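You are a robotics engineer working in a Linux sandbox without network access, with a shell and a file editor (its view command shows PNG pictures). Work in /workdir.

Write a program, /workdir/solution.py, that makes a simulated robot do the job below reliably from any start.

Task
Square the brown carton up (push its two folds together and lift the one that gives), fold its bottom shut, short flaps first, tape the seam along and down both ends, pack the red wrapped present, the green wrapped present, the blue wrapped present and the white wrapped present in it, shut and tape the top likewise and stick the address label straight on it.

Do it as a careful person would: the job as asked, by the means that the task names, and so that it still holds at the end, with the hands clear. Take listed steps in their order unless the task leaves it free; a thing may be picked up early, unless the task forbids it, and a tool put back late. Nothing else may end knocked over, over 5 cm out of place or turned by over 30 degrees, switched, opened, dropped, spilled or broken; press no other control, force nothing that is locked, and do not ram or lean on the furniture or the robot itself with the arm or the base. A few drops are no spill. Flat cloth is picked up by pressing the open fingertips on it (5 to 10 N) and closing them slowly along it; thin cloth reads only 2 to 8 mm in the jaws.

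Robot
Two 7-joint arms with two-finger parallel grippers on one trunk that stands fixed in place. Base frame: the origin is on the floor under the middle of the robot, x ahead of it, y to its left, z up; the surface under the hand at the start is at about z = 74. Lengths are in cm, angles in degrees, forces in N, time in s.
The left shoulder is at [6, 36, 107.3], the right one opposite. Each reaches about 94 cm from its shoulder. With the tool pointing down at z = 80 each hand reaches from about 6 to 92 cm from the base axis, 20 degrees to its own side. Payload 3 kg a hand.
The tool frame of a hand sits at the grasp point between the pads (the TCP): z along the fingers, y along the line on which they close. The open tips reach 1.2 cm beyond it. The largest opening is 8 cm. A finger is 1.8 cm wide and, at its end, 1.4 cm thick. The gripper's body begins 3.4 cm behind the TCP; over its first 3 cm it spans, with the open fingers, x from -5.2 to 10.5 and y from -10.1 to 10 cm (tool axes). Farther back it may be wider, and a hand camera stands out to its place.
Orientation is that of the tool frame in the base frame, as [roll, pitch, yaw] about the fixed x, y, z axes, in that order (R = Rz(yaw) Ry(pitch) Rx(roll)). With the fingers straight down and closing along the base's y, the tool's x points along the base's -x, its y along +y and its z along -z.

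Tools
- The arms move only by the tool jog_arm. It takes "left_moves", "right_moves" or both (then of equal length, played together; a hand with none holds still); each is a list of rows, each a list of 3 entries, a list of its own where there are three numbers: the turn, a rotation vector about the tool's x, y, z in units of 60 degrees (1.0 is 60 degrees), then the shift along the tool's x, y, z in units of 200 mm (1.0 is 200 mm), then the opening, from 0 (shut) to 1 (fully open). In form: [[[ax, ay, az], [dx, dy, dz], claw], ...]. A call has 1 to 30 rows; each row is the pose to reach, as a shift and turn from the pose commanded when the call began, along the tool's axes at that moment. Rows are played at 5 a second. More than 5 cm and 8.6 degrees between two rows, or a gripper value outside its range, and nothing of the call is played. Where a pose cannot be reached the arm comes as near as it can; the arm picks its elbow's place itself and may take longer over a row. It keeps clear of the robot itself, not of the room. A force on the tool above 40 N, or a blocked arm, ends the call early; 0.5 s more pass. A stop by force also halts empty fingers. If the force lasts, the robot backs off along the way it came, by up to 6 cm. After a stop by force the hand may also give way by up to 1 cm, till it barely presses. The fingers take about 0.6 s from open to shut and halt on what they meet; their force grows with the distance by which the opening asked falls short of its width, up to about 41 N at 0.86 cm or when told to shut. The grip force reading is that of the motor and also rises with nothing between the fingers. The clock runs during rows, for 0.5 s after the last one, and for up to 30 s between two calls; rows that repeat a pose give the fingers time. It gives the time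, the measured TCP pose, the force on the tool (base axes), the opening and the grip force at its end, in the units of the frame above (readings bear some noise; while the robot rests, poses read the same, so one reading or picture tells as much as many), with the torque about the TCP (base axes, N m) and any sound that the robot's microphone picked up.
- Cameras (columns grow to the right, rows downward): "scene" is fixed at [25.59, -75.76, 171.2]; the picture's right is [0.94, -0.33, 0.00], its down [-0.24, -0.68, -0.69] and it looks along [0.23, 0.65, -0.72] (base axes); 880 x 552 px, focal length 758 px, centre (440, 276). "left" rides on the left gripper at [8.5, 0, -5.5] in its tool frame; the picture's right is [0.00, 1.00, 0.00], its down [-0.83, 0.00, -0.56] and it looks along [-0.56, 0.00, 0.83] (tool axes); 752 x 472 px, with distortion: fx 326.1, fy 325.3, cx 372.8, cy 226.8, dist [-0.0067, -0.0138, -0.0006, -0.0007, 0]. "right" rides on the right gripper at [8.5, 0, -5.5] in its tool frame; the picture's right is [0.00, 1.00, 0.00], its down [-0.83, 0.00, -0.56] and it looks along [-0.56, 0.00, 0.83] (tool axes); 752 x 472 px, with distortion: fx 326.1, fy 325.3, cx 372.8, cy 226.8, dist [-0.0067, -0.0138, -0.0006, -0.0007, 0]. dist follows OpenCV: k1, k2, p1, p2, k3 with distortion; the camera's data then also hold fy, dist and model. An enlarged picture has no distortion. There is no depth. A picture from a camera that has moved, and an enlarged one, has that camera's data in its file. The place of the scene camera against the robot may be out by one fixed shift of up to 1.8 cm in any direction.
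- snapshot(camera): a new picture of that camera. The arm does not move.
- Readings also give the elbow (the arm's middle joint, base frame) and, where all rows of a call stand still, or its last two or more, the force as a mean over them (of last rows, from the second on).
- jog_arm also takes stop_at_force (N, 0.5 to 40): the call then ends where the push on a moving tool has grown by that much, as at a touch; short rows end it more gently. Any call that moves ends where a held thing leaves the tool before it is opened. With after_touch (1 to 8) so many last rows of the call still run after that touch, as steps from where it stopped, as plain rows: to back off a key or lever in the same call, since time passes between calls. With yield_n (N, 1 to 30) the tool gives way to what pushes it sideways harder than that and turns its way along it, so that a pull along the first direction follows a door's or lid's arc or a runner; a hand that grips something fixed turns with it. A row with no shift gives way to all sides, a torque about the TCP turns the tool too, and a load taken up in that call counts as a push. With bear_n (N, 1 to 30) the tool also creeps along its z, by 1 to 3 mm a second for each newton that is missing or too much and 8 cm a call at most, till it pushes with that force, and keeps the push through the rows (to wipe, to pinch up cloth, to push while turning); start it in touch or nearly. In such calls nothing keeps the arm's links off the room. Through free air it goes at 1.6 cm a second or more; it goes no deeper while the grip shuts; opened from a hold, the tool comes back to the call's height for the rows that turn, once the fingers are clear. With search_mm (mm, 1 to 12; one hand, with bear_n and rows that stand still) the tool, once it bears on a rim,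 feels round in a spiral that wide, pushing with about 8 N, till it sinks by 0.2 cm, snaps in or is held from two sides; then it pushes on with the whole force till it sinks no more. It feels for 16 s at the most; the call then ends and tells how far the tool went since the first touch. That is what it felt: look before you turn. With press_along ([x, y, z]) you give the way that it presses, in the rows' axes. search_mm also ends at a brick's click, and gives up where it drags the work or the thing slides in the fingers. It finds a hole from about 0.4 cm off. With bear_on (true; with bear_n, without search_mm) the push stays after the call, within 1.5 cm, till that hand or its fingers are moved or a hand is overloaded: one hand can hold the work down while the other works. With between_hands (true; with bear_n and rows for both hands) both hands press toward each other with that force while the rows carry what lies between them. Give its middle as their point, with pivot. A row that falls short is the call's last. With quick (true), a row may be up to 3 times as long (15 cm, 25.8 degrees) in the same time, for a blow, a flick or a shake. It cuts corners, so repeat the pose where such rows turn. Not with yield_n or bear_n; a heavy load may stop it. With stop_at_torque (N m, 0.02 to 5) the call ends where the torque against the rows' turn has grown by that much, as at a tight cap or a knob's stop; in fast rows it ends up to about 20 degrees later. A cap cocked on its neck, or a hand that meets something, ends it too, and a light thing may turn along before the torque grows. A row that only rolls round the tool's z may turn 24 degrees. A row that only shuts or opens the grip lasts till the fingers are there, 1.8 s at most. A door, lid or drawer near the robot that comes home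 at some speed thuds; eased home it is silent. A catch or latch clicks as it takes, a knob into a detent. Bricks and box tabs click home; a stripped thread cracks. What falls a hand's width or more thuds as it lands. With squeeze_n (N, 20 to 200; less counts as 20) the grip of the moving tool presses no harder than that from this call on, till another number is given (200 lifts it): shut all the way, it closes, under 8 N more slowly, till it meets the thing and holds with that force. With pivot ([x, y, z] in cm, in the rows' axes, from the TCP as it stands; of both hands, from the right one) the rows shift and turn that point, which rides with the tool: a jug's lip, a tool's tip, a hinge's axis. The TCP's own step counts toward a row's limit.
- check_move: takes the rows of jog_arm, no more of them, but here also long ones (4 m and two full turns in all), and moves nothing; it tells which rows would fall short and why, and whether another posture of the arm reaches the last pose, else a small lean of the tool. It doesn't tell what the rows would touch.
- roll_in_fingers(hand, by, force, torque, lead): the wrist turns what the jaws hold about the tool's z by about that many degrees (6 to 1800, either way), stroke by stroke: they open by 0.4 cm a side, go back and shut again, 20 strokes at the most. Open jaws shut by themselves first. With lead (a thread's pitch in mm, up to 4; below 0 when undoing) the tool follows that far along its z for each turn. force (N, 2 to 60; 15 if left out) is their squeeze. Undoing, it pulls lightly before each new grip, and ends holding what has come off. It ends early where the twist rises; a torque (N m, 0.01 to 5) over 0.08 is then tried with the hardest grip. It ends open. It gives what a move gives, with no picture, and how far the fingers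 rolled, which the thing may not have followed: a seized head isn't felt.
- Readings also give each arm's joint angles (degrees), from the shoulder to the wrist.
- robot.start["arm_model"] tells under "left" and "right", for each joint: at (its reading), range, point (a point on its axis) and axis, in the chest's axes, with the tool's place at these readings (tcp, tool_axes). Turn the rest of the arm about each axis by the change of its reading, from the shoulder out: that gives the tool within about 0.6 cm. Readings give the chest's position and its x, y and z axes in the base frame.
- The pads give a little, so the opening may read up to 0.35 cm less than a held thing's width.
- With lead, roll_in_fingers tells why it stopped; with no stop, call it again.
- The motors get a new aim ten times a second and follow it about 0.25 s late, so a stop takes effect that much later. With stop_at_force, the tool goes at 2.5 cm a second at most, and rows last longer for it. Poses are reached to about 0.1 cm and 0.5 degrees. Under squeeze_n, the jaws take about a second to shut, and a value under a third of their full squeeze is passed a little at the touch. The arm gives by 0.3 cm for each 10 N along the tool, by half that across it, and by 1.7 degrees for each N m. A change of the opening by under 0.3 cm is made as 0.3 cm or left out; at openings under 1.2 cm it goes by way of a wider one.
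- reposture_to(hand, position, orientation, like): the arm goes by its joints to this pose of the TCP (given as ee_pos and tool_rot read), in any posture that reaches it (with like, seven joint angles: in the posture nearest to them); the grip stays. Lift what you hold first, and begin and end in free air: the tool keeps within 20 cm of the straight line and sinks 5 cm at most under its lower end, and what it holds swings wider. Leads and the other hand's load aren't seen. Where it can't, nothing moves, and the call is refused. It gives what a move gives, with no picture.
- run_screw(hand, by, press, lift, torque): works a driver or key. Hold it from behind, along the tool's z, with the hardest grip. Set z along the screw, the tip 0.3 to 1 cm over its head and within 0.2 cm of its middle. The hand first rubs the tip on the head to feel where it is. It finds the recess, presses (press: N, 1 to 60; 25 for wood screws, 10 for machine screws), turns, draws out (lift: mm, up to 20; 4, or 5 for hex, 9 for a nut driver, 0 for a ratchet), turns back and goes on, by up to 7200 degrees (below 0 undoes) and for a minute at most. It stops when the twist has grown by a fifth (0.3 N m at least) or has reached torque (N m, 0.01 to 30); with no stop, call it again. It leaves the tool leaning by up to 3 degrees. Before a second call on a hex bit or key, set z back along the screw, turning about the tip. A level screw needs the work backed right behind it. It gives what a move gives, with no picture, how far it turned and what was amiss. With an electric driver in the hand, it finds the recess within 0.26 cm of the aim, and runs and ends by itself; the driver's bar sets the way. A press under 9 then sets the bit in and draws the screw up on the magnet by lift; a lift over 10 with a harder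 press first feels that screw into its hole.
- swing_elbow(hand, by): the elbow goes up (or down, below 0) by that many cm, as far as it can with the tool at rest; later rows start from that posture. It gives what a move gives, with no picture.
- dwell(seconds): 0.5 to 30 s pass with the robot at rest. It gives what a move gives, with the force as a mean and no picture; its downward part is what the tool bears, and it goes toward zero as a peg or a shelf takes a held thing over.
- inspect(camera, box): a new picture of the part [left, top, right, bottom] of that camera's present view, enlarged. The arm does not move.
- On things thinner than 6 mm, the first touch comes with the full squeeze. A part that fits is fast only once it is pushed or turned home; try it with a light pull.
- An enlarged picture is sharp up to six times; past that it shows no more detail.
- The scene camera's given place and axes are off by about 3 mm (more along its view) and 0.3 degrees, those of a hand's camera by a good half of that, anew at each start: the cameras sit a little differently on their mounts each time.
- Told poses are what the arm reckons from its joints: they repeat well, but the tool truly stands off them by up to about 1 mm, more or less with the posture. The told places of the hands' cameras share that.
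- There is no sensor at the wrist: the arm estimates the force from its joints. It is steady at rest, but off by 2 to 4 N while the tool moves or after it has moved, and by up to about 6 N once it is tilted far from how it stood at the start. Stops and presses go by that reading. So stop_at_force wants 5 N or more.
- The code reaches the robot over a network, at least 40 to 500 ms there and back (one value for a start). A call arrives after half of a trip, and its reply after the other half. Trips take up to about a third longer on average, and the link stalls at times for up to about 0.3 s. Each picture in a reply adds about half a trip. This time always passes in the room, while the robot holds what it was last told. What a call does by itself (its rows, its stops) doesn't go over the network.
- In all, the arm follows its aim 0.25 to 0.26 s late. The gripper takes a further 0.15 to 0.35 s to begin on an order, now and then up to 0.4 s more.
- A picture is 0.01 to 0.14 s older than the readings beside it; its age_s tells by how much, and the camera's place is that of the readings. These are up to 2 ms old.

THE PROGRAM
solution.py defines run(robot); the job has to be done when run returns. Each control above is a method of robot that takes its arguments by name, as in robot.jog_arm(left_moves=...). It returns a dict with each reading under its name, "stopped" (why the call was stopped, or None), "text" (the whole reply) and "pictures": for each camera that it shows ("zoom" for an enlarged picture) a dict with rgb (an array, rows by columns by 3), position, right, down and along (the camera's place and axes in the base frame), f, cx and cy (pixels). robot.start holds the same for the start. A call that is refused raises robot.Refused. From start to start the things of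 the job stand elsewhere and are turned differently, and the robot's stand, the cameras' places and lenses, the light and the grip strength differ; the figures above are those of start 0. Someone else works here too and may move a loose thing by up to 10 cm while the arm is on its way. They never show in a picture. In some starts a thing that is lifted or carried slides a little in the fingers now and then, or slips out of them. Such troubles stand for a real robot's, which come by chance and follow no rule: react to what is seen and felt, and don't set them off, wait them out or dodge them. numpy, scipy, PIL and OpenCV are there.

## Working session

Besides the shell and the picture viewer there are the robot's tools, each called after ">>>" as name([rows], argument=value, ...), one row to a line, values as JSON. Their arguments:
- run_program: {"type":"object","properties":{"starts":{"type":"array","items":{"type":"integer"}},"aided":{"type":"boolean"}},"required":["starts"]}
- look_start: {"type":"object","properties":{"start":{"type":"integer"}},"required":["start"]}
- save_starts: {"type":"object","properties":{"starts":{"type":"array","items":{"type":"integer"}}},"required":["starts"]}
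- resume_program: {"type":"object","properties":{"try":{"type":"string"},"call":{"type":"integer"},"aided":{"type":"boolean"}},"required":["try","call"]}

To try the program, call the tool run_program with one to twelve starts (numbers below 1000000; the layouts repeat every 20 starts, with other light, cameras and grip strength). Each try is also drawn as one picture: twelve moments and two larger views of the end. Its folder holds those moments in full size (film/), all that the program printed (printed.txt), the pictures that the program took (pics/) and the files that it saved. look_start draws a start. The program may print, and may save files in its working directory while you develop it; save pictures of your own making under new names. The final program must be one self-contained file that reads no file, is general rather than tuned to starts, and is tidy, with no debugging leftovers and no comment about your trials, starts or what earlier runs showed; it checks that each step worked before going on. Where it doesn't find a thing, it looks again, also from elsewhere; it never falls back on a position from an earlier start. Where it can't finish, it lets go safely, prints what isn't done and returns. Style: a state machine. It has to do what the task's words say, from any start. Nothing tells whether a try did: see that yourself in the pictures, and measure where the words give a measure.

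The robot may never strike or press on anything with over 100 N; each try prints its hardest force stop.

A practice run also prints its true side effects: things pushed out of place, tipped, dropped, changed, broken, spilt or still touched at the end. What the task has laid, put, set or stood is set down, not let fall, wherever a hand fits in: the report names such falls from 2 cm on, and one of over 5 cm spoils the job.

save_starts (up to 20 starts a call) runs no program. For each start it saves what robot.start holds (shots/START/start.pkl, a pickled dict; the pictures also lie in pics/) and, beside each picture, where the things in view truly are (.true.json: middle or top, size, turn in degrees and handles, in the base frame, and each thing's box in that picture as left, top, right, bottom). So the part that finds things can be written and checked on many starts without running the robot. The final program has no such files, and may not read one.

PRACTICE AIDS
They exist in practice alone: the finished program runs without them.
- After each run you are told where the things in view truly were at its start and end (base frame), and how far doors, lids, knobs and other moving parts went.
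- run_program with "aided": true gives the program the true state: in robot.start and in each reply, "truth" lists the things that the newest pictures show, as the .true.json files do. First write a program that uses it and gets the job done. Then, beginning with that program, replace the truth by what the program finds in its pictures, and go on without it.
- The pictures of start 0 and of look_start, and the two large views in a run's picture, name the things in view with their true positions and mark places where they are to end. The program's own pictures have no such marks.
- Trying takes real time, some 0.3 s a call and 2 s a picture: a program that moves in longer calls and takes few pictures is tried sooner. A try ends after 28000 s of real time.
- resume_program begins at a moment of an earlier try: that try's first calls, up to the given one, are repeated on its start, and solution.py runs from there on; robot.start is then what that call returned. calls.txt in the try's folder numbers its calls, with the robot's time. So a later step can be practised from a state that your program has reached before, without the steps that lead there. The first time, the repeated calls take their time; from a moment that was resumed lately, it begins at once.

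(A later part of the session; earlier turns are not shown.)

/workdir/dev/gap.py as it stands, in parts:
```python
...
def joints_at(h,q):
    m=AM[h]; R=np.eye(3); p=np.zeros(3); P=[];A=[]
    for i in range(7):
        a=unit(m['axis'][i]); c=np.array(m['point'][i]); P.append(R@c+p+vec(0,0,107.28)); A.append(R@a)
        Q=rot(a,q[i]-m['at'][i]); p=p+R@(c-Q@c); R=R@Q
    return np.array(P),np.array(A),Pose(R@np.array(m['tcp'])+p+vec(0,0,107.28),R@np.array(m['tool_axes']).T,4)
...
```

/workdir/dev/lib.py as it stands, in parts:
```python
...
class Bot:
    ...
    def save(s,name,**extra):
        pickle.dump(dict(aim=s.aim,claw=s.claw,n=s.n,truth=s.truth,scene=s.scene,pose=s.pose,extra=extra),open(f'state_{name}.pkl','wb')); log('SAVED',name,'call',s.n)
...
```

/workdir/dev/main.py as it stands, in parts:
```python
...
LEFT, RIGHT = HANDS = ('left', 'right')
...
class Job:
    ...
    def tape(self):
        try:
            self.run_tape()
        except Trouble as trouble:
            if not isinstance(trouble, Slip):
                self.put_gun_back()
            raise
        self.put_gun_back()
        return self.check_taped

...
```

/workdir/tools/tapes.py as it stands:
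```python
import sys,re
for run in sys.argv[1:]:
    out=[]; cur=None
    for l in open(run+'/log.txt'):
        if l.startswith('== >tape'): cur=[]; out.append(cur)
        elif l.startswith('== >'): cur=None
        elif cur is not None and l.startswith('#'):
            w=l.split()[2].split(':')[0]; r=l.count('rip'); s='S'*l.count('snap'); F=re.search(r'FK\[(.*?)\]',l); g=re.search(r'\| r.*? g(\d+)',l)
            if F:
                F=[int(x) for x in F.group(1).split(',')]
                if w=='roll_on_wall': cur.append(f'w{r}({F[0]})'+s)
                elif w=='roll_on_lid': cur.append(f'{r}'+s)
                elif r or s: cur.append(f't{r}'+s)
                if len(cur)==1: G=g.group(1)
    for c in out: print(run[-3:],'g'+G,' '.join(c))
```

View /workdir/runs/063_start128/film.png

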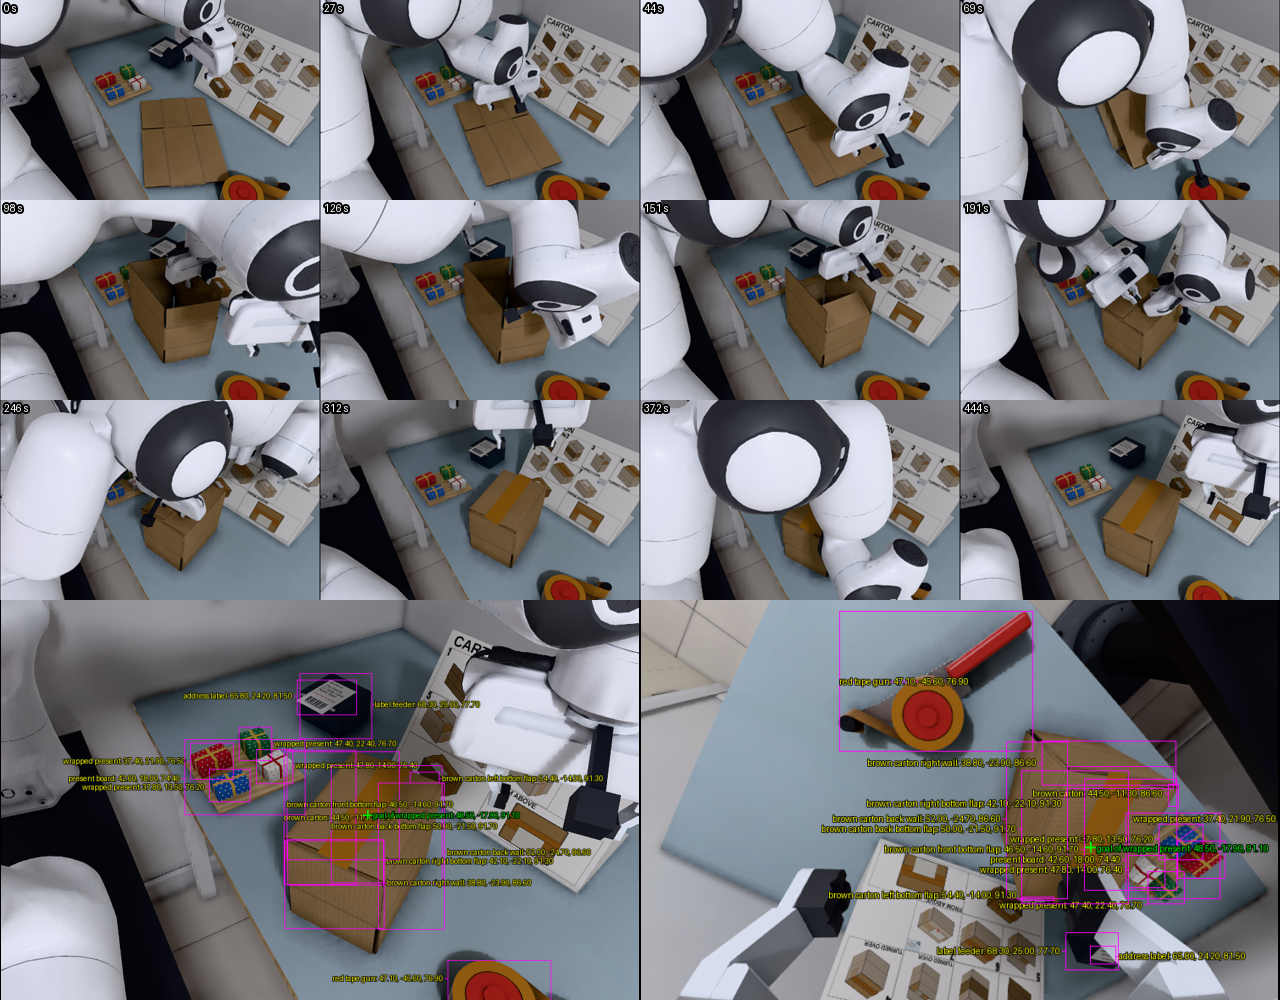

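```bash
cd /workdir; python3 tools/tapes.py runs/063*; for s in 129 130 132 134 136; do echo "--$s"; grep -E 'run_tape:162[89]|run_tape:1632|roll_onto_lid:1586|roll_on_lid:1593 run_tape:1625' runs/063_start$s/log.txt | grep -v '^==' | cut -c1-220 | sed 's/ q\[[^]]*\]//g; s/ r\[[^]]*\] F\[[^]]*\]//; s/run_tape//; s/stopped in row.*//' | awk 'NR==1||NR>4' | cut -d' ' -f4- | head -9; done; sed -n '/#170/,/#183/p' runs/063_start128/log.txt | cut -c1-250
```

```text
128 g30 w2(2) w0(-1) t1 0 1 1 1 1 1 1 t1 w0(-7) w0(-2) w0(-6) w0(-3) t0S
128 g30 w0(-2) w0(-3) w0(-2) w0(-1) w0(-3)
129 g30 w2(3) w0(-2) t1 0 1 1 1 1 1 1 t1 w1(-7) w0(-4) w0(-10) w0(-10) t0S
130 g28 w2(10) w0(6) t1 0 1 2 1 1 2 1 t1 w2(-2) w0(4) t0S
132 g26 w2(6) w0(1) t1 0 1 1 1 1 2 1 t1 w1(-6) w0(1) w0(-8) w0(-5) t0S
134 g40 w2(7) w0(2) t1 0 1 1 1 1 2 1 t1 w1(-2) w0(0) w0(-8) w0(-4) t0S
136 g27 w2(5) w0(0) t1 0 1 1 1 1 1 1 t1 w1(-6) w0(1) w0(-7) w0(-7) t0S
--129
roll_onto_lid:1586 :1620 roller[10.08,-0.07,1.3]FK[-3,1,4]M[-0.22,0.29,0.03] | o2.21 g29 
roll_on_lid:1593 :1625 roller[-8.77,0.0,1.2]FK[0,1,6]M[0.03,-0.42,0.12] | o2.21 g29 heard:rip
:1628 tape:1605 roller[-13.24,-0.09,-1.84]FK[-2,-1,0]M[-0.28,0.22,0.12] | o2.21 g30 heard:rip
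roll_on_wall:1571 :1629 roller[-11.06,-0.03,-3.38]FK[-7,-1,0]M[-0.29,0.47,-0.2] | o2.21 g30 heard:rip
roll_on_wall:1573 :1629 roller[-12.31,-0.03,-5.88]FK[-4,0,-1]M[-0.04,0.29,-0.16] | o2.21 g29
roll_on_wall:1571 :1629 roller[-10.25,0.05,-1.17]FK[-10,1,10]M[-0.33,-1.06,0.31] | o2.37 g30
roll_on_wall:1573 :1629 roller[-11.74,-0.3,-4.39]FK[-10,1,15]M[-0.4,-2.18,-0.09] | o2.82 g30
:1632 tape:1605 roller[-11.3,-0.16,-4.43]FK[-14,-1,19]M[-0.23,-2.08,-0.29] | o3.04 g29
--130
roll_onto_lid:1586 :1620 roller[9.86,0.1,1.61]FK[5,-2,-1]M[-0.06,-0.34,0.04] | o2.21 g28 
roll_on_lid:1593 :1625 roller[-8.79,0.0,1.49]FK[6,-4,4]M[0.31,-0.84,0.17] | o2.21 g28 heard:rip
:1628 tape:1605 roller[-13.62,0.02,-1.72]FK[4,-2,-4]M[-0.13,-0.09,0.08] | o2.21 g28 heard:rip
roll_on_wall:1571 :1629 roller[-11.33,-0.08,-3.07]FK[-2,-3,-5]M[0.23,0.57,0.16] | o2.24 g28 heard:rip, rip
roll_on_wall:1573 :1629 roller[-12.6,-0.04,-5.65]FK[4,-3,-5]M[-0.16,-0.05,0.09] | o2.24 g28
:1632 tape:1605 roller[-12.4,-0.03,-5.47]FK[5,-3,-5]M[-0.04,-0.26,0.21] | o2.21 g28
:1632 tape:1605 roller[-12.38,-0.07,-5.55]FK[4,-3,-4]M[-0.25,-0.16,-0.09] | o2.21 g28
:1632 tape:1605 roller[-12.32,-0.03,-5.48]FK[3,-3,-6]M[-0.23,-0.25,-0.07] | o2.21 g28
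:1632 tape:1605 roller[-12.36,-0.04,-5.48]FK[5,-2,-5]M[-0.02,-0.05,0.05] | o2.21 g28
--132
roll_onto_lid:1586 :1620 roller[10.03,-0.15,1.55]FK[0,3,2]M[-0.27,0.11,0.13] | o2.2 g25 
roll_on_lid:1593 :1625 roller[-8.77,0.15,1.47]FK[1,4,12]M[-0.06,-0.54,0.22] | o2.2 g26 heard:rip
:1628 tape:1605 roller[-13.69,0.06,-1.81]FK[0,3,2]M[-0.21,0.34,0.18] | o2.2 g24 heard:rip
roll_on_wall:1571 :1629 roller[-10.97,0.12,-2.33]FK[-6,3,2]M[-0.38,0.67,0.24] | o2.31 g25 heard:rip
roll_on_wall:1573 :1629 roller[-12.71,0.11,-5.83]FK[1,3,1]M[-0.28,0.26,0.14] | o2.31 g25
roll_on_wall:1571 :1629 roller[-10.33,0.16,-0.28]FK[-8,4,9]M[-0.17,-0.8,0.27] | o2.28 g25
roll_on_wall:1573 :1629 roller[-12.2,0.05,-4.69]FK[-5,4,11]M[-0.31,-1.23,0.15] | o2.86 g25
:1632 tape:1605 roller[-11.61,-0.02,-4.24]FK[-13,3,22]M[-0.44,-1.94,-0.18] | o2.97 g25
--134
roll_onto_lid:1586 :1620 roller[9.95,0.05,1.39]FK[0,5,-1]M[-0.1,0.21,0.01] | o2.21 g40 
roll_on_lid:1593 :1625 roller[-8.85,-0.02,1.29]FK[2,3,7]M[-0.2,-0.44,0.28] | o2.21 g40 heard:rip
:1628 tape:1605 roller[-13.44,-0.02,-1.72]FK[1,2,-3]M[-0.23,0.14,0.13] | o2.21 g40 heard:rip
roll_on_wall:1571 :1629 roller[-11.64,-0.04,-3.98]FK[-2,2,-2]M[-0.24,0.45,0.44] | o2.21 g40 heard:rip
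roll_on_wall:1573 :1629 roller[-12.51,0.02,-5.7]FK[0,3,-1]M[-0.33,0.19,0.14] | o2.21 g40
roll_on_wall:1571 :1629 roller[-10.74,0.29,-1.53]FK[-8,2,9]M[-0.22,-1.45,0.28] | o2.4 g40
roll_on_wall:1573 :1629 roller[-11.96,0.11,-4.3]FK[-4,3,10]M[-0.25,-1.88,0.2] | o2.78 g40
:1632 tape:1605 roller[-11.43,0.1,-3.92]FK[-12,2,23]M[-0.5,-2.58,-0.14] | o2.86 g40
--136
roll_onto_lid:1586 :1620 roller[9.81,0.13,1.49]FK[-2,1,1]M[-0.29,-0.37,-0.33] | o2.2 g28 
roll_on_lid:1593 :1625 roller[-8.99,0.01,1.42]FK[1,2,4]M[-0.0,-0.93,-0.09] | o2.2 g28 heard:rip
:1628 tape:1605 roller[-13.6,-0.12,-1.72]FK[1,2,-4]M[-0.0,-0.31,-0.09] | o2.2 g29 heard:rip
roll_on_wall:1571 :1629 roller[-11.35,0.05,-3.07]FK[-6,2,-4]M[-0.07,0.08,-0.31] | o2.22 g28 heard:rip
roll_on_wall:1573 :1629 roller[-12.61,-0.09,-5.6]FK[1,1,-3]M[-0.24,-0.38,-0.03] | o2.22 g28
roll_on_wall:1571 :1629 roller[-10.5,0.08,-0.84]FK[-7,4,6]M[-0.22,-1.57,-0.16] | o2.33 g28
roll_on_wall:1573 :1629 roller[-12.29,0.01,-4.64]FK[-7,0,8]M[-0.21,-1.85,-0.35] | o2.83 g28
:1632 tape:1605 roller[-11.66,-0.15,-4.31]FK[-11,1,14]M[-0.26,-2.26,-0.5] | o2.92 g29
#170 t413  take_gun:1475 | r[45.5,-50.3,83.2] F[-2,2,1] o0.0 g24 q[-25,24,-2,124,19,71,-46] stopped in row 8 (right hand): the held thing left the tool; the commanded pose is now the measured one
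== #170 ['take_gun:1475'] stopped in row 8 (right hand): the held thing left the tool; the commanded pose is now the measured one
== TROUBLE #170 take_gun stopped in row 8 (right hand): the held thing left the tool
#171 t416  let_go:1868 | l[41.6,-22.5,99.2] F[-1,0,-3] o4.89 g0 q[98,37,-45,90,12,62,86]
#172 t418  let_go:1868 | l[41.6,-22.4,103.8] F[-3,0,-4] o4.89 g0 q[98,34,-46,87,10,68,86]
#173 t421  let_go:1868 | r[47.9,-53.5,87.7] F[-1,3,0] o0.0 g24 q[-26,23,-3,117,17,80,-45]
#174 t424  let_go:1868 | r[47.9,-53.4,103.3] F[-2,2,0] o0.0 g23 q[-26,10,-4,111,16,98,-40]
== >look_again #174 t424 
== >fetch_gun #174 t424 
#175 t428  overview:1229 see_fallen_gun:1482 | l[54.6,15.9,117.3] F[0,1,0] o7.77 g0 q[60,21,-52,82,21,116,9] | r[50.7,-25.9,118.5] F[-1,0,0] o8.01 g0 q[-8,-9,18,110,5,94,9]
#176 snapshot left overview:1231 see_fallen_gun:1482
#177 snapshot right overview:1231 see_fallen_gun:1482
#178 t431  see_fallen_gun:1490 fetch_gun:1501 | l[48.9,27.8,114.3] F[0,1,1] o7.77 g0 q[69,-22,-50,120,-16,89,-14] | r[48.0,-45.6,114.6] F[-1,0,0] o8.01 g0 q[-12,-19,0,127,-3,78,-52] stopped in row 9 (left hand): the arm was blocked (forearm on someth
== #178 ['see_fallen_gun:1490', 'fetch_gun:1501'] stopped in row 9 (left hand): the arm was blocked (forearm on something outside); the commanded pose is now the measured one
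== TROUBLE #178 fetch_gun stopped in row 9 (left hand): the arm was blocked (forearm on something outside)
== >look_again #178 t431 
== >fetch_gun #178 t431 
#179 t433  overview:1229 see_fallen_gun:1482 | l[54.5,16.2,116.8] F[0,0,1] o7.77 g0 q[63,22,-56,83,22,115,8] | r[50.8,-25.6,118.5] F[-1,1,1] o8.01 g0 q[-6,-9,17,109,5,94,9]
#180 snapshot left overview:1231 see_fallen_gun:1482
#181 snapshot right overview:1231 see_fallen_gun:1482
#182 t437  see_fallen_gun:1490 fetch_gun:1501 | l[48.9,27.6,114.0] F[2,1,1] o7.77 g0 q[68,-20,-50,120,-15,89,-12] | r[48.3,-44.1,114.9] F[-1,0,1] o8.01 g0 q[-10,-19,1,126,-4,79,-48] stopped in row 8 (left hand): the arm was blocked (forearm on someth
== #182 ['see_fallen_gun:1490', 'fetch_gun:1501'] stopped in row 8 (left hand): the arm was blocked (forearm on something outside); the commanded pose is now the measured one
== TROUBLE #182 fetch_gun stopped in row 8 (left hand): the arm was blocked (forearm on something outside)
== >look_again #182 t437 
== >fetch_gun #182 t437 
#183 t440  overview:1229 see_fallen_gun:1482 | l[54.5,16.0,116.9] F[1,1,0] o7.77 g0 q[61,21,-53,83,21,115,9] | r[50.8,-26.0,118.5] F[-1,2,1] o8.01 g0 q[-6,-9,16,110,5,94,9]
```

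```bash
cd /workdir; grep -n "GUN_" src/p3*.py | head -30; sed -n '/^def gun_solids/,/^def /p' src/p3*.py; ls runs/063_start128/film runs/063_start128/pics | head -60
```

```text
13:GUN_Z = TABLE + 2.9
14:GUN_HUB = drum(3.6, 0.87, 3.63, (2.45,))
15:GUN_HANDLE = box((-15.3, -2.4), (-2.87, -0.69), (-1.55, 1.55))
16:GUN_ROLL = drum(3.6, 0.87, 5.4, (-2.9, 2.6))
17:GUN_NOSE = box((7.5, 15.4), (-6.4, -1.5), (-2.9, 2.6))
18:GUN_PLATE = np.array([(x, y, -2.75) for x, y in ((-3.6, -2.9), (-3.6, 2.45), (6.5, 2.35), (15, -4.9), (14.3, -6))])
19:GUN_ROLLER = vec(14.15, -5.15, 0)
109:    return [frame @ part for part in (GUN_HANDLE, GUN_ROLL, GUN_NOSE)]
114:    pattern = [(-0.5, drum(3.6, 0.87, 5.4, (0,))), (1, GUN_HUB), (1, GUN_HANDLE)]
115:    place, score = spot(plan_view(views, red_plastic, GUN_Z + 2), pattern, range(0, 360, 6))
116:    place, match = fit(views, red_plastic, lambda p: [level(*p, GUN_Z) @ part for part in (GUN_HUB, GUN_HANDLE)],
118:    return level(*place, GUN_Z) if score > 0.4 and match > 0.6 else None
148:            parts = [(GUN_ROLL, 2), (GUN_HUB * (1, 1, np.sign(eye[2])), 1)]
149:            parts.insert(2 if eye[0] < -2 else 0, (GUN_HANDLE, 1))
150:            parts.insert(0 if eye[2] > 0 else 3, (GUN_PLATE, 0))
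def gun_solids(frame):
    return [frame @ part for part in (GUN_HANDLE, GUN_ROLL, GUN_NOSE)]


def find_gun(views):
runs/063_start128/film:
00_0s.png
01_27s.png
02_44s.png
03_69s.png
04_98s.png
05_126s.png
06_151s.png
07_191s.png
08_246s.png
09_312s.png
10_372s.png
11_444s.png

runs/063_start128/pics:
000_left.json
000_left.png
000_right.json
000_right.png
000_scene.json
000_scene.png
002_left.json
002_left.png
003_right.json
003_right.png
006_left.json
006_left.png
007_right.json
007_right.png
013_left.json
013_left.png
015_right.json
015_right.png
017_left.json
017_left.png
018_right.json
018_right.png
025_left.json
025_left.png
027_right.json
027_right.png
029_left.json
029_left.png
030_right.json
030_right.png
047_left.json
047_left.png
048_right.json
048_right.png
062_left.json
062_left.png
063_right.json
063_right.png
072_left.json
072_left.png
073_right.json
073_right.png
084_left.json
084_left.png
085_right.json
```

```bash
cd /workdir; python3 tools/tapes.py runs/060* runs/061* runs/062* | head -50; diff <(sed -n '/def roll_on_wall/,/def check_taped/p' runs/062_start131/main_used.py) <(sed -n '/def roll_on_wall/,/def check_taped/p' dev/main.py) | grep '^<'; grep -E 'roll_on_wall|tape:' runs/062_start131/log.txt | grep roller | cut -c1-220 | sed 's/ q\[[^]]*\]//g; s/ r\[[^]]*\] F\[[^]]*\]//; s/stopped in row.*//' | cut -d' ' -f4- | sed -n 8,22p
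```

```text
107 g22 w2(2) w0(1) 1 0 1 1 1 1 1 1 t1 w2(-7) w0(0) t0S
107 g22 w3(4)S w0(2) 1 0 1 1 1 1 2 1 t1 w3(-6)S w0(-1) t0S
108 g31 w2(6) w0(2) 1 0 1 1 1 1 2 1 t1 w3(-9) w0(0) t0S
108 g31 w3(6)S w0(1) 0 1 1 1 1 1 2 2 t1 w3(-9)S w0(-1) t0S
109 g30 w2(7) w0(3) 0 1 0 1 1 1 1 1 t1 w2(-8) w0(2) t0S
109 g30 w3(8)S w0(3) 0 1 1 1 1 1 2 2 t1 w2(-4) w1(1)S t0S
111 g37 w2(2) w0(-3) 0 1 0 1 1 1 3 1 t1 w2(-12) w0(-2) t0S
111 g37 w3(3)S w0(-3) 0 1 1 1 1 1 2 1 t1 w3(-12)S w0(-3) t0S
112 g31 w2(8) w0(5) 1 0 1 1 1 1 2 1 t1 w3(-3) w0(3) t0S
112 g31 w3(10)S w0(5) 1 0 1 1 1 1 3 1 t1 w3(-4)S w0(3) t0S
113 g30 w2(9) w0(4) 1 0 1 2 1 1 1 1 w3(-7) w0(3) t0S
113 g30 w3(10)S w0(5) 1 0 1 1 1 1 2 1 t1 w2(-6) w0(4) t0S
114 g45 w2(3) w0(-3) 1 0 1 1 1 1 1 1 t1 w2(-13) w0(-3) t0S
114 g45 w3(3)S w0(-3) 0 1 1 1 1 1 1 2 t1 w2(-12) w1(-3)S t0S
115 g28 w2(8) w0(3) 1 0 1 1 1 1 2 1 t1 w2(-6) w0(2) t0S
116 g30 w2(2) w0(-1) 1 0 1 1 1 1 2 1 t1 w2(-9) w0(-2) t0S
116 g30 w3(1)S w0(-1) 0 1 1 1 1 1 3 1 t1 w3(-9)S w0(-2) t0S
117 g35 w2(4) w0(-1) 0 1 0 1 1 1 1 1 t1 w3(-11) w0(-2) t0S
117 g35 w3(4)S w0(-1) 0 0 1 1 1 1 2 2 t1 w3(-10)S w0(-1) t0S
118 g42 w2(5) w0(-1) 0 1 0 1 1 1 1 1 t1 w3(-12) w0(-2) t0S
119 g38 w2(13) w0(7) 1 0 1 2 1 1 1 1 w3(0) w0(5) t0S
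119 g38 w3(11)S w0(8) 0 1 1 1 1 1 2 1 t1 w1(10) w0(9) w1(11) w0(7) t1S t0S
120 g29 w2(3) w0(-2) 0 1 0 1 1 1 2 1 t1 w2(-12) w0(-2) t0S
120 g29 
121 g21 w2(1) w0(-2) 1 0 1 1 1 1 1 1 t1 w2(-10) w0(-4) t0S
121 g21 w3(2)S w0(-3) 1 0 1 1 1 1 2 2 t1 w3(-9)S w0(-2) t0S
122 g21 w2(7) w0(2) t1 1 0 0 0 t0S
122 g21 
123 g21 w2(3) w0(1) 1 0 1 1 1 1 1 1 t1 w2(-5) w0(0) t0S
123 g21 
124 g21 w2(3) w0(0) 1 0 1 2 1 1 1 1 t1 w2(-9) w0(-2) t0S
124 g21 w3(3)S w0(0) 1 0 1 1 1 1 3 1 t1 w3(-8)S w0(-2) t0S
126 g21 w2(3) w0(0) 1 0 1 2 1 1 2 1 t1 w2(-6) w0(-1) t0S
126 g21 w3(3)S w0(-1) 1 0 1 1 1 1 3 1 t1 w3(-6)S w0(0) t0S
127 g42 
127 g42 w2(7) w0(2) 0 0 1 1 1 1 2 1 t1 w2(-9) w1(0) t0S
127 g42 w3(7)S w0(3) t0S
127 g42 w3(8)S w0(2) 1 0 1 1 1 1 2 1 t1 w2(-11) w0(-1) t0S
128 g42 
128 g42 
128 g42 
128 g42 
128 g42 
128 g42 
131 g27 
131 g27 w2(5) w0(1) 0 0 1 1 1 1 2 1 t1 w3(-6) w0(1) t0S
131 g27 w3(5)S w0(1) 0 0 0 1S 1 1 2 1 t1 w3(-9)S w0(-1) t0S
131 g27 
131 g27 
131 g27 w3(4)S w0(-1) 0 0 1 1 1 1 2 2 t1 w3(-9)S w0(-1) t0S
<         """Keep the roller's push at about 9 N, which also follows the handle as it slides in the jaws."""
<         aside = gun(0, -3.5, 0, GUN_BESIDE_WALL - 12)
<         arms.move(right=[arms.aim[RIGHT].toward(aside, 0.3).at_height(GUN_CARRY_Z), aside.at_height(GUN_CARRY_Z)])
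<         arms.move(right=aside, step=2.5)
<         arms.move(right=gun(0, -3.5, 0, GUN_BESIDE_WALL), step=0.8)
<         arms.move(right=gun(0, -3.5, 0, GUN_BESIDE_WALL - 1.5))
<         self.see_gun_in_hand()
<         arms.move(right=[gun(2, 4, 0, GUN_BESIDE_WALL - 1.5), gun(14.5, 4, 0), gun(14, -6, 0), gun(13.2, -6, 0)],
<                   step=2)
<         weight = arms.force[RIGHT][2]
<         self.roll_on_wall(1, 0, -6, -0.8)
<         arms.move(right=gun(12.6, 0.4, 0), step=0.6)
<         self.see_gun_in_hand()
<         self.gun_grip = self.gun_grip.moved(-0.4 * X)
<         arms.move(right=[gun(12.4, 1.8, 0), gun(10, 1.8, 0)], step=0.6)
<         self.roll_on_lid(((10, 0), (10, 0), (8, 0), (4, 0)), weight)
<         expect(arms.pose[RIGHT].opening < 2.5, 'the roller is caught')
<         arms.move(right=[gun(-15, -5, tilt), gun(-15, -5, 20, -6)], step=1.5)
<         arms.move(right=[gun(-15, -4, 10, -14), gun(-6, -4, 0, GUN_BESIDE_WALL - 12)],
<                   left=frame @ hold_beside_tape(10), step=2.5)
<         self.put_gun_back()
<         return self.check_taped
<         """It is lowered slowly from well above, since its nose may hang down."""
<         arms, grip = self.arms, self.gun_home @ self.gun_grip
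<         arms.move(right=[arms.aim[RIGHT].at_height(GUN_CARRY_Z), grip.at_height(GUN_CARRY_Z)])
<         arms.move(right=grip.up(12), step=2.5)
<         arms.move(right=grip.up(1.5), step=1)
<         arms.move(right=grip.up(-0.5), step=0.3, stop_at_force=9)
<         self.scene.gun = self.gun_home
tape:1543 roller[-0.07,-12.17,-3.52]FK[0,0,0]M[-0.13,0.22,-0.13] | o2.2 g27
tape:1545 roller[13.21,0.8,-5.63]FK[0,-1,-1]M[-0.21,0.19,-0.25] | o2.2 g27
roll_on_wall:1522 tape:1548 roller[10.1,0.65,0.16]FK[5,-1,-2]M[-0.11,-0.72,-0.44] | o2.44 g27 heard:rip, rip
roll_on_wall:1524 tape:1548 roller[12.42,0.7,-0.48]FK[1,-3,0]M[-0.3,-0.08,-0.26] | o2.2 g27
tape:1549 roller[12.54,0.79,0.73]FK[0,-3,-1]M[-0.16,0.26,-0.22] | o2.2 g27
tape:1552 roller[10.02,0.63,2.94]FK[1,-2,-1]M[-0.07,0.31,-0.08] | o2.2 g27
roll_on_lid:1532 tape:1553 roller[9.97,0.63,1.94]FK[2,-2,-1]M[-0.1,0.23,0.03] | o2.2 g27
roll_on_lid:1532 tape:1553 roller[9.98,0.61,1.67]FK[1,-2,0]M[-0.19,0.23,0.02] | o2.2 g27
roll_on_lid:1532 tape:1553 roller[8.02,0.64,1.56]FK[3,-2,4]M[-0.04,0.27,0.03] | o2.2 g28 heard:rip
roll_on_lid:1532 tape:1553 roller[4.02,0.6,1.54]FK[3,-2,9]M[-0.33,0.32,0.06] | o2.2 g27 heard:rip
roll_on_lid:1532 tape:1557 roller[1.02,0.58,1.53]FK[1,-2,12]M[-0.21,0.36,-0.16] | o2.2 g26 heard:rip
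roll_on_lid:1532 tape:1557 roller[-2.03,0.68,1.54]FK[1,0,8]M[-0.2,0.12,-0.28] | o2.2 g27 heard:rip
roll_on_lid:1532 tape:1557 roller[-5.99,0.66,1.5]FK[1,-1,8]M[-0.13,-0.11,-0.06] | o2.2 g27 heard:rip, rip
roll_on_lid:1532 tape:1557 roller[-9.11,0.73,1.47]FK[1,-1,6]M[-0.24,-0.08,-0.2] | o2.2 g27 heard:rip
tape:1560 roller[-13.71,0.73,-1.56]FK[0,-1,0]M[-0.23,0.34,-0.25] | o2.2 g26 heard:rip
```

```bash
cd /workdir; python3 - <<'EOF'
from PIL import Image
import glob
ims=[]
for r in ['063_start128','063_start129','063_start130','063_start132','063_start134','063_start136']:
    f=sorted(glob.glob(f'runs/{r}/film/*.png'))[-1]
    if r.endswith('128'): f=sorted(glob.glob(f'runs/{r}/film/*.png'))[-3]
    im=Image.open(f); print(im.size); ims.append(im.crop((330,130,730,500)))
W=Image.new('RGB',(1200,740))
for i,im in enumerate(ims): W.paste(im,(400*(i%3),370*(i//3)))
W.save('view/m.png')
EOF
grep -E 'roll_on_wall|tape:' runs/062_start131/log.txt | grep roller | cut -c1-220 | sed 's/ q\[[^]]*\]//g; s/ r\[[^]]*\] F\[[^]]*\]//; s/stopped in row.*//' | cut -d' ' -f4- | sed -n 23,27p;  grep -E 'roll_on_wall' runs/06[01]*/log.txt | grep 'roller\[-' | grep rip| cut -c1-220 | sed 's/ q\[[^]]*\]//g; s/ r\[[^]]*\] F\[[^]]*\]//; s/stopped in row.*//' | cut -d' ' -f6- | head -20
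```

```text
(640, 400)
(640, 400)
(640, 400)
(640, 400)
(640, 400)
(640, 400)
roll_on_wall:1522 tape:1561 roller[-11.33,0.81,-2.69]FK[-6,0,1]M[-0.33,1.05,-0.15] | o2.49 g27 heard:rip, rip, rip
roll_on_wall:1524 tape:1561 roller[-12.73,0.77,-5.57]FK[1,0,0]M[-0.27,0.41,-0.1] | o2.49 g27
tape:1564 roller[-12.44,0.78,-5.32]FK[-1,0,0]M[-0.19,0.46,-0.36] | o2.46 g27
tape:1564 roller[-12.5,0.75,-5.41]FK[-1,-1,0]M[-0.27,0.47,-0.21] | o2.38 g28
tape:1564 roller[-12.41,0.8,-5.36]FK[-1,-1,-1]M[-0.27,0.45,-0.28] | o2.38 g28
roller[-10.97,0.1,-1.94]FK[-7,3,-2]M[0.08,1.24,-0.16] | o2.6 g22 heard:rip, rip
roller[-11.08,0.13,-1.85]FK[-6,2,-2]M[0.14,1.08,-0.05] | o2.65 g22 heard:rip, rip, snap, rip
roller[-11.57,-0.05,-3.68]FK[-9,-1,-1]M[0.28,0.75,0.02] | o2.38 g31 heard:rip, rip, rip
roller[-11.26,0.14,-3.83]FK[-9,0,0]M[0.27,0.7,0.19] | o2.42 g31 heard:rip, rip, snap, rip
roller[-11.19,0.06,-3.67]FK[-8,-4,-8]M[0.44,1.3,0.42] | o2.35 g30 heard:rip, rip
roller[-11.36,0.2,-3.54]FK[-4,-4,-7]M[0.32,1.32,0.8] | o2.38 g30 heard:rip, rip
roller[-12.3,0.09,-5.66]FK[1,-4,-8]M[0.33,0.53,0.48] | o2.38 g30 heard:snap, rip
roller[-11.7,0.13,-4.3]FK[-12,1,-5]M[0.07,1.04,-0.16] | o2.28 g37 heard:rip, rip
roller[-11.62,0.14,-4.41]FK[-12,-1,-6]M[0.14,1.02,-0.32] | o2.31 g37 heard:rip, rip, snap, rip
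roller[-11.76,0.03,-3.59]FK[-3,-2,-4]M[-0.4,1.03,0.2] | o2.32 g30 heard:rip, rip, rip
roller[-11.57,0.15,-3.58]FK[-4,-3,-3]M[-0.42,1.12,0.4] | o2.41 g31 heard:rip, rip, snap, rip
roller[-11.47,0.09,-3.47]FK[-7,1,-4]M[-0.0,1.17,0.59] | o2.3 g30 heard:rip, rip, rip
roller[-11.66,0.25,-3.52]FK[-6,-1,-4]M[-0.02,1.32,0.56] | o2.34 g30 heard:rip, rip
roller[-11.98,0.11,-4.2]FK[-13,0,-6]M[-0.11,0.9,-0.11] | o2.21 g44 heard:rip, rip
roller[-11.96,-0.06,-4.32]FK[-12,-1,-5]M[-0.19,0.92,-0.02] | o2.24 g45 heard:rip, rip
roller[-12.43,-0.22,-5.8]FK[-3,1,-6]M[-0.15,0.16,-0.17] | o2.21 g45 heard:snap, rip
roller[-11.66,0.01,-3.18]FK[-6,0,-2]M[-0.21,0.74,0.31] | o2.42 g28 heard:rip, rip
roller[-11.54,0.07,-3.31]FK[-9,-1,-4]M[-0.08,1.16,0.09] | o2.43 g29 heard:rip, rip
roller[-11.28,0.08,-3.42]FK[-9,-1,-3]M[-0.12,1.08,0.14] | o2.48 g29 heard:rip, rip, snap, rip
roller[-11.58,0.13,-4.36]FK[-11,-1,-3]M[-0.28,0.83,0.21] | o2.26 g35 heard:rip, rip, rip
```

View /workdir/view/m.png

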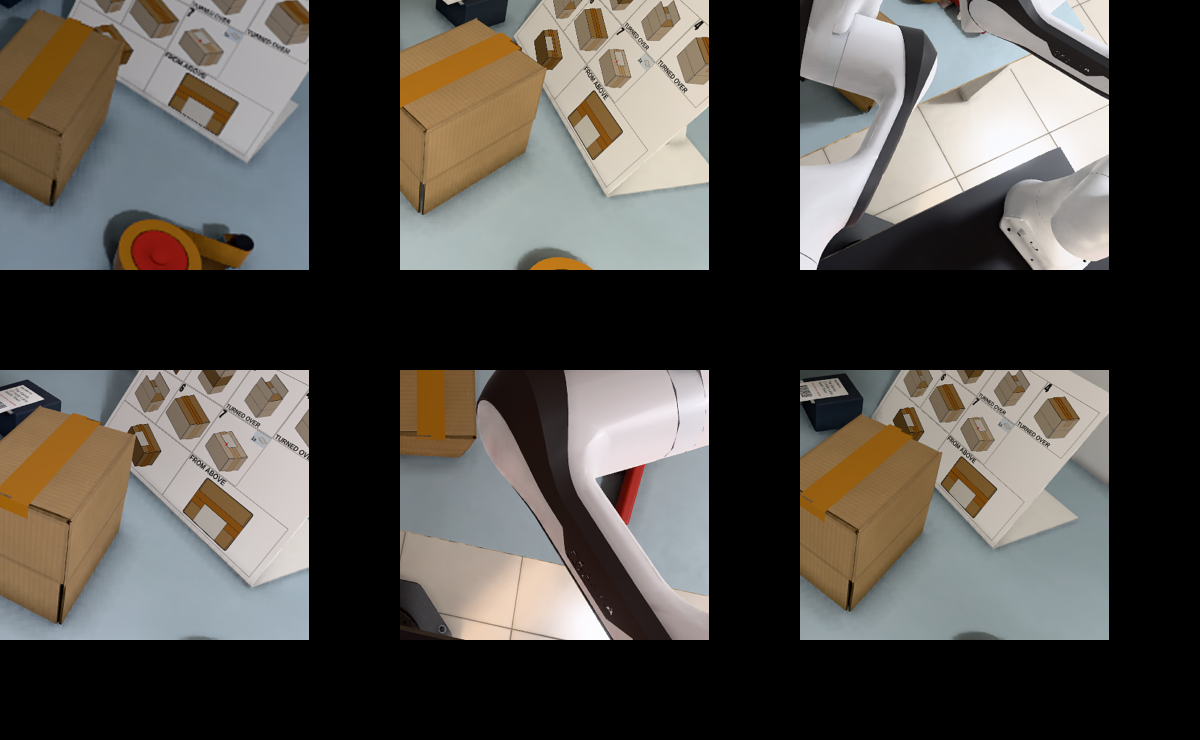

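```bash
cd /workdir; for r in 063_start128 063_start129 063_start130 063_start132 063_start134 063_start136 062_start131 062_start137 061_start116 061_start124 060_start109 060_start112; do echo -n "$r: "; grep -E '^>tape|^>check_taped|^>look_again| carton \[' runs/$r/brief.txt | grep -A2 -B1 '^>tape' | grep -o 'carton \[[^]]*\]' | tr '\n' ' ' ; echo; done; grep -E 'run_tape:162[3-9]' runs/063_start136/log.txt | cut -c1-330 | grep -v '^==' | sed 's/ q\[[^]]*\]//g'; grep -E 'tape:15(58|59|60)' runs/062_start131/log.txt | head -3 | cut -c1-330|sed 's/ q\[[^]]*\]//g'
```

```text
063_start128: carton [49.6,-16.2,21.6] carton [51.7,-16.2,30.1] carton [51.3,-15.9,28.8] carton [48.3,-18.0,33.0] 
063_start129: carton [56.7,-16.7,12.8] carton [60.8,-16.3,18.9] 
063_start130: carton [53.7,-13.6,17.6] carton [55.7,-13.5,24.0] 
063_start132: carton [51.5,-14.3,21.2] carton [55.4,-13.2,27.4] 
063_start134: carton [57.1,1.3,3.5] carton [61.2,1.6,11.4] 
063_start136: carton [52.0,-13.7,21.5] carton [56.4,-12.6,28.7] 
062_start131: carton [53.7,-11.3,21.7] carton [53.3,-11.9,22.2] carton [53.0,-11.5,21.4] carton [53.5,-11.7,23.8] carton [51.3,-13.9,22.1] carton [51.8,-14.2,22.7] carton [51.4,-13.9,22.1] carton [51.7,-14.2,22.8] carton [51.5,-13.9,22.2] carton [51.8,-14.3,22.8] carton [51.5,-13.9,22.2] carton [51.9,-14.4,23.0] 
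062_start137: carton [50.3,-10.9,21.2] carton [50.7,-10.8,23.9] carton [47.4,-15.0,27.4] carton [47.8,-14.9,29.4] 
061_start116: carton [55.1,-13.4,21.4] carton [55.4,-13.7,24.1] carton [53.9,-14.2,16.4] carton [54.1,-14.4,19.4] 
061_start124: carton [55.7,-14.9,20.5] carton [56.3,-14.5,22.0] carton [54.7,-14.4,15.5] 
060_start109: carton [53.7,-15.5,21.9] carton [53.9,-15.6,24.8] carton [54.0,-16.2,16.4] carton [54.3,-16.1,16.6] 
060_start112: carton [53.7,-5.9,21.1] carton [53.9,-5.8,23.6] carton [48.3,-7.0,29.4] carton [48.6,-7.1,29.6] 
#112 t245  run_tape:1623 tape:1605 | l[43.7,-10.6,96.7] F[1,-1,-1] o4.86 g0
#113 t249  run_tape:1624 tape:1605 | l[52.1,-0.7,103.8] F[0,-1,-1] o4.86 g0
#114 t251  roll_on_lid:1593 run_tape:1625 roller[1.13,0.14,1.46]FK[3,2,3]M[0.24,-0.67,0.16] | r[54.5,-12.6,111.8] F[2,3,3] o2.2 g28 heard:rip
#115 t253  roll_on_lid:1593 run_tape:1625 roller[-1.81,0.1,1.45]FK[2,2,8]M[0.08,-0.75,-0.05] | r[50.2,-14.3,111.9] F[1,2,8] o2.2 g28 heard:rip
#116 t256  roll_on_lid:1593 run_tape:1625 roller[-5.99,0.07,1.43]FK[2,3,4]M[0.12,-0.87,-0.15] | r[43.4,-17.1,111.6] F[0,3,4] o2.2 g28 heard:rip
#117 t259  roll_on_lid:1593 run_tape:1625 roller[-8.99,0.01,1.42]FK[1,2,4]M[-0.0,-0.93,-0.09] | r[38.1,-19.1,110.9] F[0,2,4] o2.2 g28 heard:rip
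#118 t261  run_tape:1626 tape:1605 | l[54.9,-8.2,94.8] F[0,0,-1] o4.86 g0
#119 t263  run_tape:1627 tape:1605 | l[55.0,-8.1,93.3] F[0,1,5] o4.86 g0
#120 t269  run_tape:1628 tape:1605 roller[-13.6,-0.12,-1.72]FK[1,2,-4]M[-0.0,-0.31,-0.09] | r[25.0,-24.4,100.6] F[1,2,-4] o2.2 g29 heard:rip
#121 t273  roll_on_wall:1571 run_tape:1629 roller[-11.35,0.05,-3.07]FK[-6,2,-4]M[-0.07,0.08,-0.31] | r[25.7,-24.0,96.6] F[-6,-1,-4] o2.22 g28 heard:rip
#122 t275  roll_on_wall:1573 run_tape:1629 roller[-12.61,-0.09,-5.6]FK[1,1,-3]M[-0.24,-0.38,-0.03] | r[25.9,-24.0,96.7] F[1,1,-3] o2.22 g28
#123 t281  roll_on_wall:1571 run_tape:1629 roller[-10.5,0.08,-0.84]FK[-7,4,6]M[-0.22,-1.57,-0.16] | r[25.8,-24.1,96.8] F[-8,1,6] o2.33 g28
#124 t283  roll_on_wall:1573 run_tape:1629 roller[-12.29,0.01,-4.64]FK[-7,0,8]M[-0.21,-1.85,-0.35] | r[25.8,-24.1,96.9] F[-6,-3,8] o2.83 g28
#137 t319  tape:1558 | l[56.2,-5.8,94.4] F[0,-2,3] o4.84 g0
#138 t321  tape:1559 | l[56.2,-5.9,93.4] F[0,-1,14] o4.84 g0
#139 t327  tape:1560 roller[-13.71,0.73,-1.56]FK[0,-1,0]M[-0.23,0.34,-0.25] | r[26.2,-22.4,100.9] F[0,-2,0] o2.2 g26 heard:rip
```

```bash
cd /workdir; grep -n -A2 'def hold_beside_tape' runs/062_start131/main_used.py; sed -n 1553,1566p runs/062_start131/main_used.py; for r in runs/06[0-3]*; do n=$(grep -n 'hold_beside_tape(-0.7)' $r/main_used.py | cut -d: -f1); echo -n "${r#runs/} "; grep -E "tape:$n " $r/log.txt | grep -v '^==' | grep -o 'l\[[^]]*\] F\[[^]]*\]' | sed 's/l\[[^,]*,[^,]*,/z/' | tr '\n' ' '; echo; done | grep z9; grep -E 'tape:155[5-9]' runs/062_start131/log.txt | grep ' l\[' | head -4 | cut -c1-200;  grep -E 'run_tape:162[3-7]' runs/063_start136/log.txt | grep ' l\[' | head -4 | cut -c1-200
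```

```text
844:def hold_beside_tape(rise):
845-    return tool([5, 4.5, LID + rise], rot(X, -25) @ down(-90), 5, TIP_EDGE)
846-
        self.roll_on_lid(((10, 0), (10, 0), (8, 0), (4, 0)), weight)
        expect(arms.pose[RIGHT].opening < 2.5, 'the roller is caught')
        arms.move(left=[frame @ on_long_flaps(90, 1.5), frame @ on_long_flaps(90, 3).moved(6 * Y)], step=1)
        arms.move(left=[frame @ on_long_flaps(90, 7).moved(14 * Y), frame @ hold_beside_tape(10).moved(8 * Y)])
        self.roll_on_lid(((1, 5), (-2, 10), (-6, 20), (-9, 28)), weight)
        arms.move(left=frame @ [hold_beside_tape(6), hold_beside_tape(1)], step=2.5)
        arms.move(left=frame @ hold_beside_tape(-0.7), step=0.3)
        arms.move(right=[gun(-10.6, 0.8, 32), gun(-11.5, 1.8, 40), gun(-13.2, 1.2, 55), gun(-13.2, -1.8, 66)], step=0.7)
        self.roll_on_wall(-1, 66, -2, -5.8)
        self.tape_laid = True
        for tilt in range(46, 20, -4):
            arms.move(right=gun(-12.2, -5.8, tilt), turn=3)
            if 'snap' in arms.sounds or np.linalg.norm(arms.force[RIGHT] - weight * Z) > 8:
                break
060_start107 z93.3] F[-3,2,13] z85.9] F[-3,3,13] 
060_start108 z93.4] F[-2,1,12] z86.0] F[-3,4,14] 
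060_start109 z93.4] F[-1,3,12] z86.0] F[-2,5,12] 
060_start111 z93.3] F[-2,1,12] z85.9] F[-3,1,10] 
060_start112 z93.4] F[0,-2,12] z86.0] F[-2,-1,16] 
060_start113 z93.3] F[-3,0,9] z86.0] F[-5,0,12] 
060_start114 z93.3] F[1,1,12] z85.9] F[0,2,10] 
061_start115 z93.3] F[-2,0,12] 
061_start116 z93.3] F[-4,2,11] z85.9] F[-2,3,15] 
061_start117 z93.4] F[-2,-1,12] z86.0] F[-3,2,11] 
061_start118 z93.2] F[-3,-1,11] 
061_start119 z93.3] F[-2,1,12] z86.0] F[-5,1,10] 
061_start120 z93.3] F[-1,0,13] 
061_start121 z93.3] F[-2,2,15] z85.9] F[-2,2,14] 
061_start123 z93.3] F[0,0,4] 
061_start124 z93.3] F[-4,1,12] z85.9] F[-5,4,10] 
061_start126 z93.4] F[-2,-1,14] z86.0] F[-2,3,15] 
062_start127 z93.3] F[-3,0,12] z85.9] F[-4,4,14] 
062_start131 z93.4] F[0,-1,14] z86.0] F[0,0,13] z86.0] F[1,0,13] 
062_start133 z93.4] F[-4,0,16] 
062_start137 z93.3] F[-4,1,14] z85.9] F[-3,4,12] 
063_start128 z93.4] F[-2,1,7] 
063_start129 z93.4] F[-4,-1,6] 
063_start130 z93.4] F[-2,0,6] 
063_start132 z93.4] F[0,0,6] 
063_start134 z93.4] F[-1,0,6] 
063_start136 z93.3] F[0,1,5] 
#131 t303  tape:1555 | l[44.9,-8.3,96.3] F[2,-1,-1] o4.84 g0 q[25,14,28,120,-29,47,93]
#132 t307  tape:1556 | l[53.2,1.7,103.4] F[1,-3,2] o4.84 g0 q[21,1,14,130,27,31,-55]
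#137 t319  tape:1558 | l[56.2,-5.8,94.4] F[0,-2,3] o4.84 g0 q[25,20,15,119,21,20,-49]
#138 t321  tape:1559 | l[56.2,-5.9,93.4] F[0,-1,14] o4.84 g0 q[24,22,16,119,21,19,-50]
#112 t245  run_tape:1623 tape:1605 | l[43.7,-10.6,96.7] F[1,-1,-1] o4.86 g0 q[21,17,35,116,-32,50,97]
#113 t249  run_tape:1624 tape:1605 | l[52.1,-0.7,103.8] F[0,-1,-1] o4.86 g0 q[14,1,23,129,25,30,-51]
#118 t261  run_tape:1626 tape:1605 | l[54.9,-8.2,94.8] F[0,0,-1] o4.86 g0 q[20,22,22,119,13,20,-40]
#119 t263  run_tape:1627 tape:1605 | l[55.0,-8.1,93.3] F[0,1,5] o4.86 g0 q[20,23,22,119,12,18,-41]
```

```bash
cd /workdir; for r in runs/06[0-3]*; do n=$(grep -n 'map(on_long_flaps' $r/main_used.py | cut -d: -f1); m=$((n-1)); echo -n "${r#runs/} "; grep -E "hold_flaps_shut:($m|$n) " $r/log.txt | grep -v '^==' | grep -o 'l\[[^]]*\] F\[[^]]*\]' | sed 's/l\[[^,]*,[^,]*,/z/; s/F\[[^,]*,[^,]*,/F/' | head -4 | tr '\n' ' '; echo; done | grep z9 | head -30; grep -h 'overview\|see_fallen' runs/063_start128/log.txt | head -3 | cut -c1-100; cd dev; python3 -c "
from gap import *
for q in ([69,-22,-50,120,-16,89,-14],[60,21,-52,82,21,116,9]):
    P,A,T=joints_at(LEFT,q); print(np.round(P[[1,3,5]],1))
"
```

```text
060_start107 z99.0] F1] z93.4] F11] z91.9] F2] z85.9] F10] 
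060_start108 z99.0] F1] z93.4] F9] z92.0] F0] z85.9] F9] 
060_start109 z99.0] F-1] z93.4] F9] z99.0] F0] z93.4] F10] 
060_start110 z99.0] F0] z93.3] F10] z99.0] F1] z93.3] F8] 
060_start111 z99.0] F-1] z93.3] F8] z91.9] F-2] z85.9] F8] 
060_start112 z99.0] F1] z93.4] F12] z91.9] F1] z85.9] F6] 
060_start113 z99.1] F-2] z93.3] F7] z91.8] F-1] z85.9] F7] 
060_start114 z99.0] F1] z93.3] F11] z91.8] F2] z85.9] F9] 
061_start115 z99.1] F1] z93.3] F10] 
061_start116 z99.0] F0] z93.3] F9] z92.2] F1] z86.0] F8] 
061_start117 z99.0] F1] z93.4] F10] z91.9] F2] z85.9] F9] 
061_start118 z99.0] F0] z93.3] F8] 
061_start119 z99.0] F-1] z93.4] F8] z92.1] F0] z86.0] F8] 
061_start120 z99.0] F0] z93.3] F9] z91.9] F0] z85.9] F9] 
061_start121 z99.0] F3] z93.3] F12] z91.9] F5] z85.9] F12] 
061_start122 z99.0] F0] z93.4] F8] z99.0] F0] z93.3] F12] 
061_start123 z99.1] F1] z93.3] F8] z99.3] F1] z93.6] F8] 
061_start124 z99.0] F1] z93.4] F9] z91.9] F0] z85.9] F8] 
061_start126 z99.1] F0] z93.4] F10] z91.9] F1] z85.9] F10] 
062_start127 z99.0] F2] z93.3] F10] z99.1] F1] z93.3] F10] 
062_start128 z99.0] F1] z93.3] F11] z99.0] F0] z93.3] F10] 
062_start131 z99.0] F0] z93.4] F8] z99.0] F-1] z93.3] F8] 
062_start132 z99.0] F1] z93.3] F10] z99.0] F2] z93.3] F11] 
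062_start133 z99.0] F1] z93.3] F14] z99.0] F2] z93.3] F14] 
062_start134 z99.0] F1] z93.4] F12] z99.0] F0] z93.4] F11] 
062_start136 z99.0] F0] z93.4] F9] z99.0] F1] z93.3] F8] 
062_start137 z99.0] F1] z93.3] F10] z92.0] F0] z85.9] F10] 
063_start128 z99.0] F0] z93.3] F9] z99.4] F1] z93.3] F2] 
063_start129 z99.0] F0] z93.4] F9] 
063_start130 z99.0] F1] z93.4] F11] 
#1 t3  overview:1229 survey:1271 | l[54.5,15.9,116.9] F[0,2,-1] o8.01 g0 q[10,14,10,84,8,111,21] | r
#2 snapshot left overview:1231 survey:1271
#3 snapshot right overview:1231 survey:1271
[[  6.   36.  107.3]
 [  9.4  44.7 138.6]
 [ 45.8  30.  136.4]]
[[  6.   36.  107.3]
 [ 19.7  25.3 135. ]
 [ 57.9  17.3 139.4]]
```

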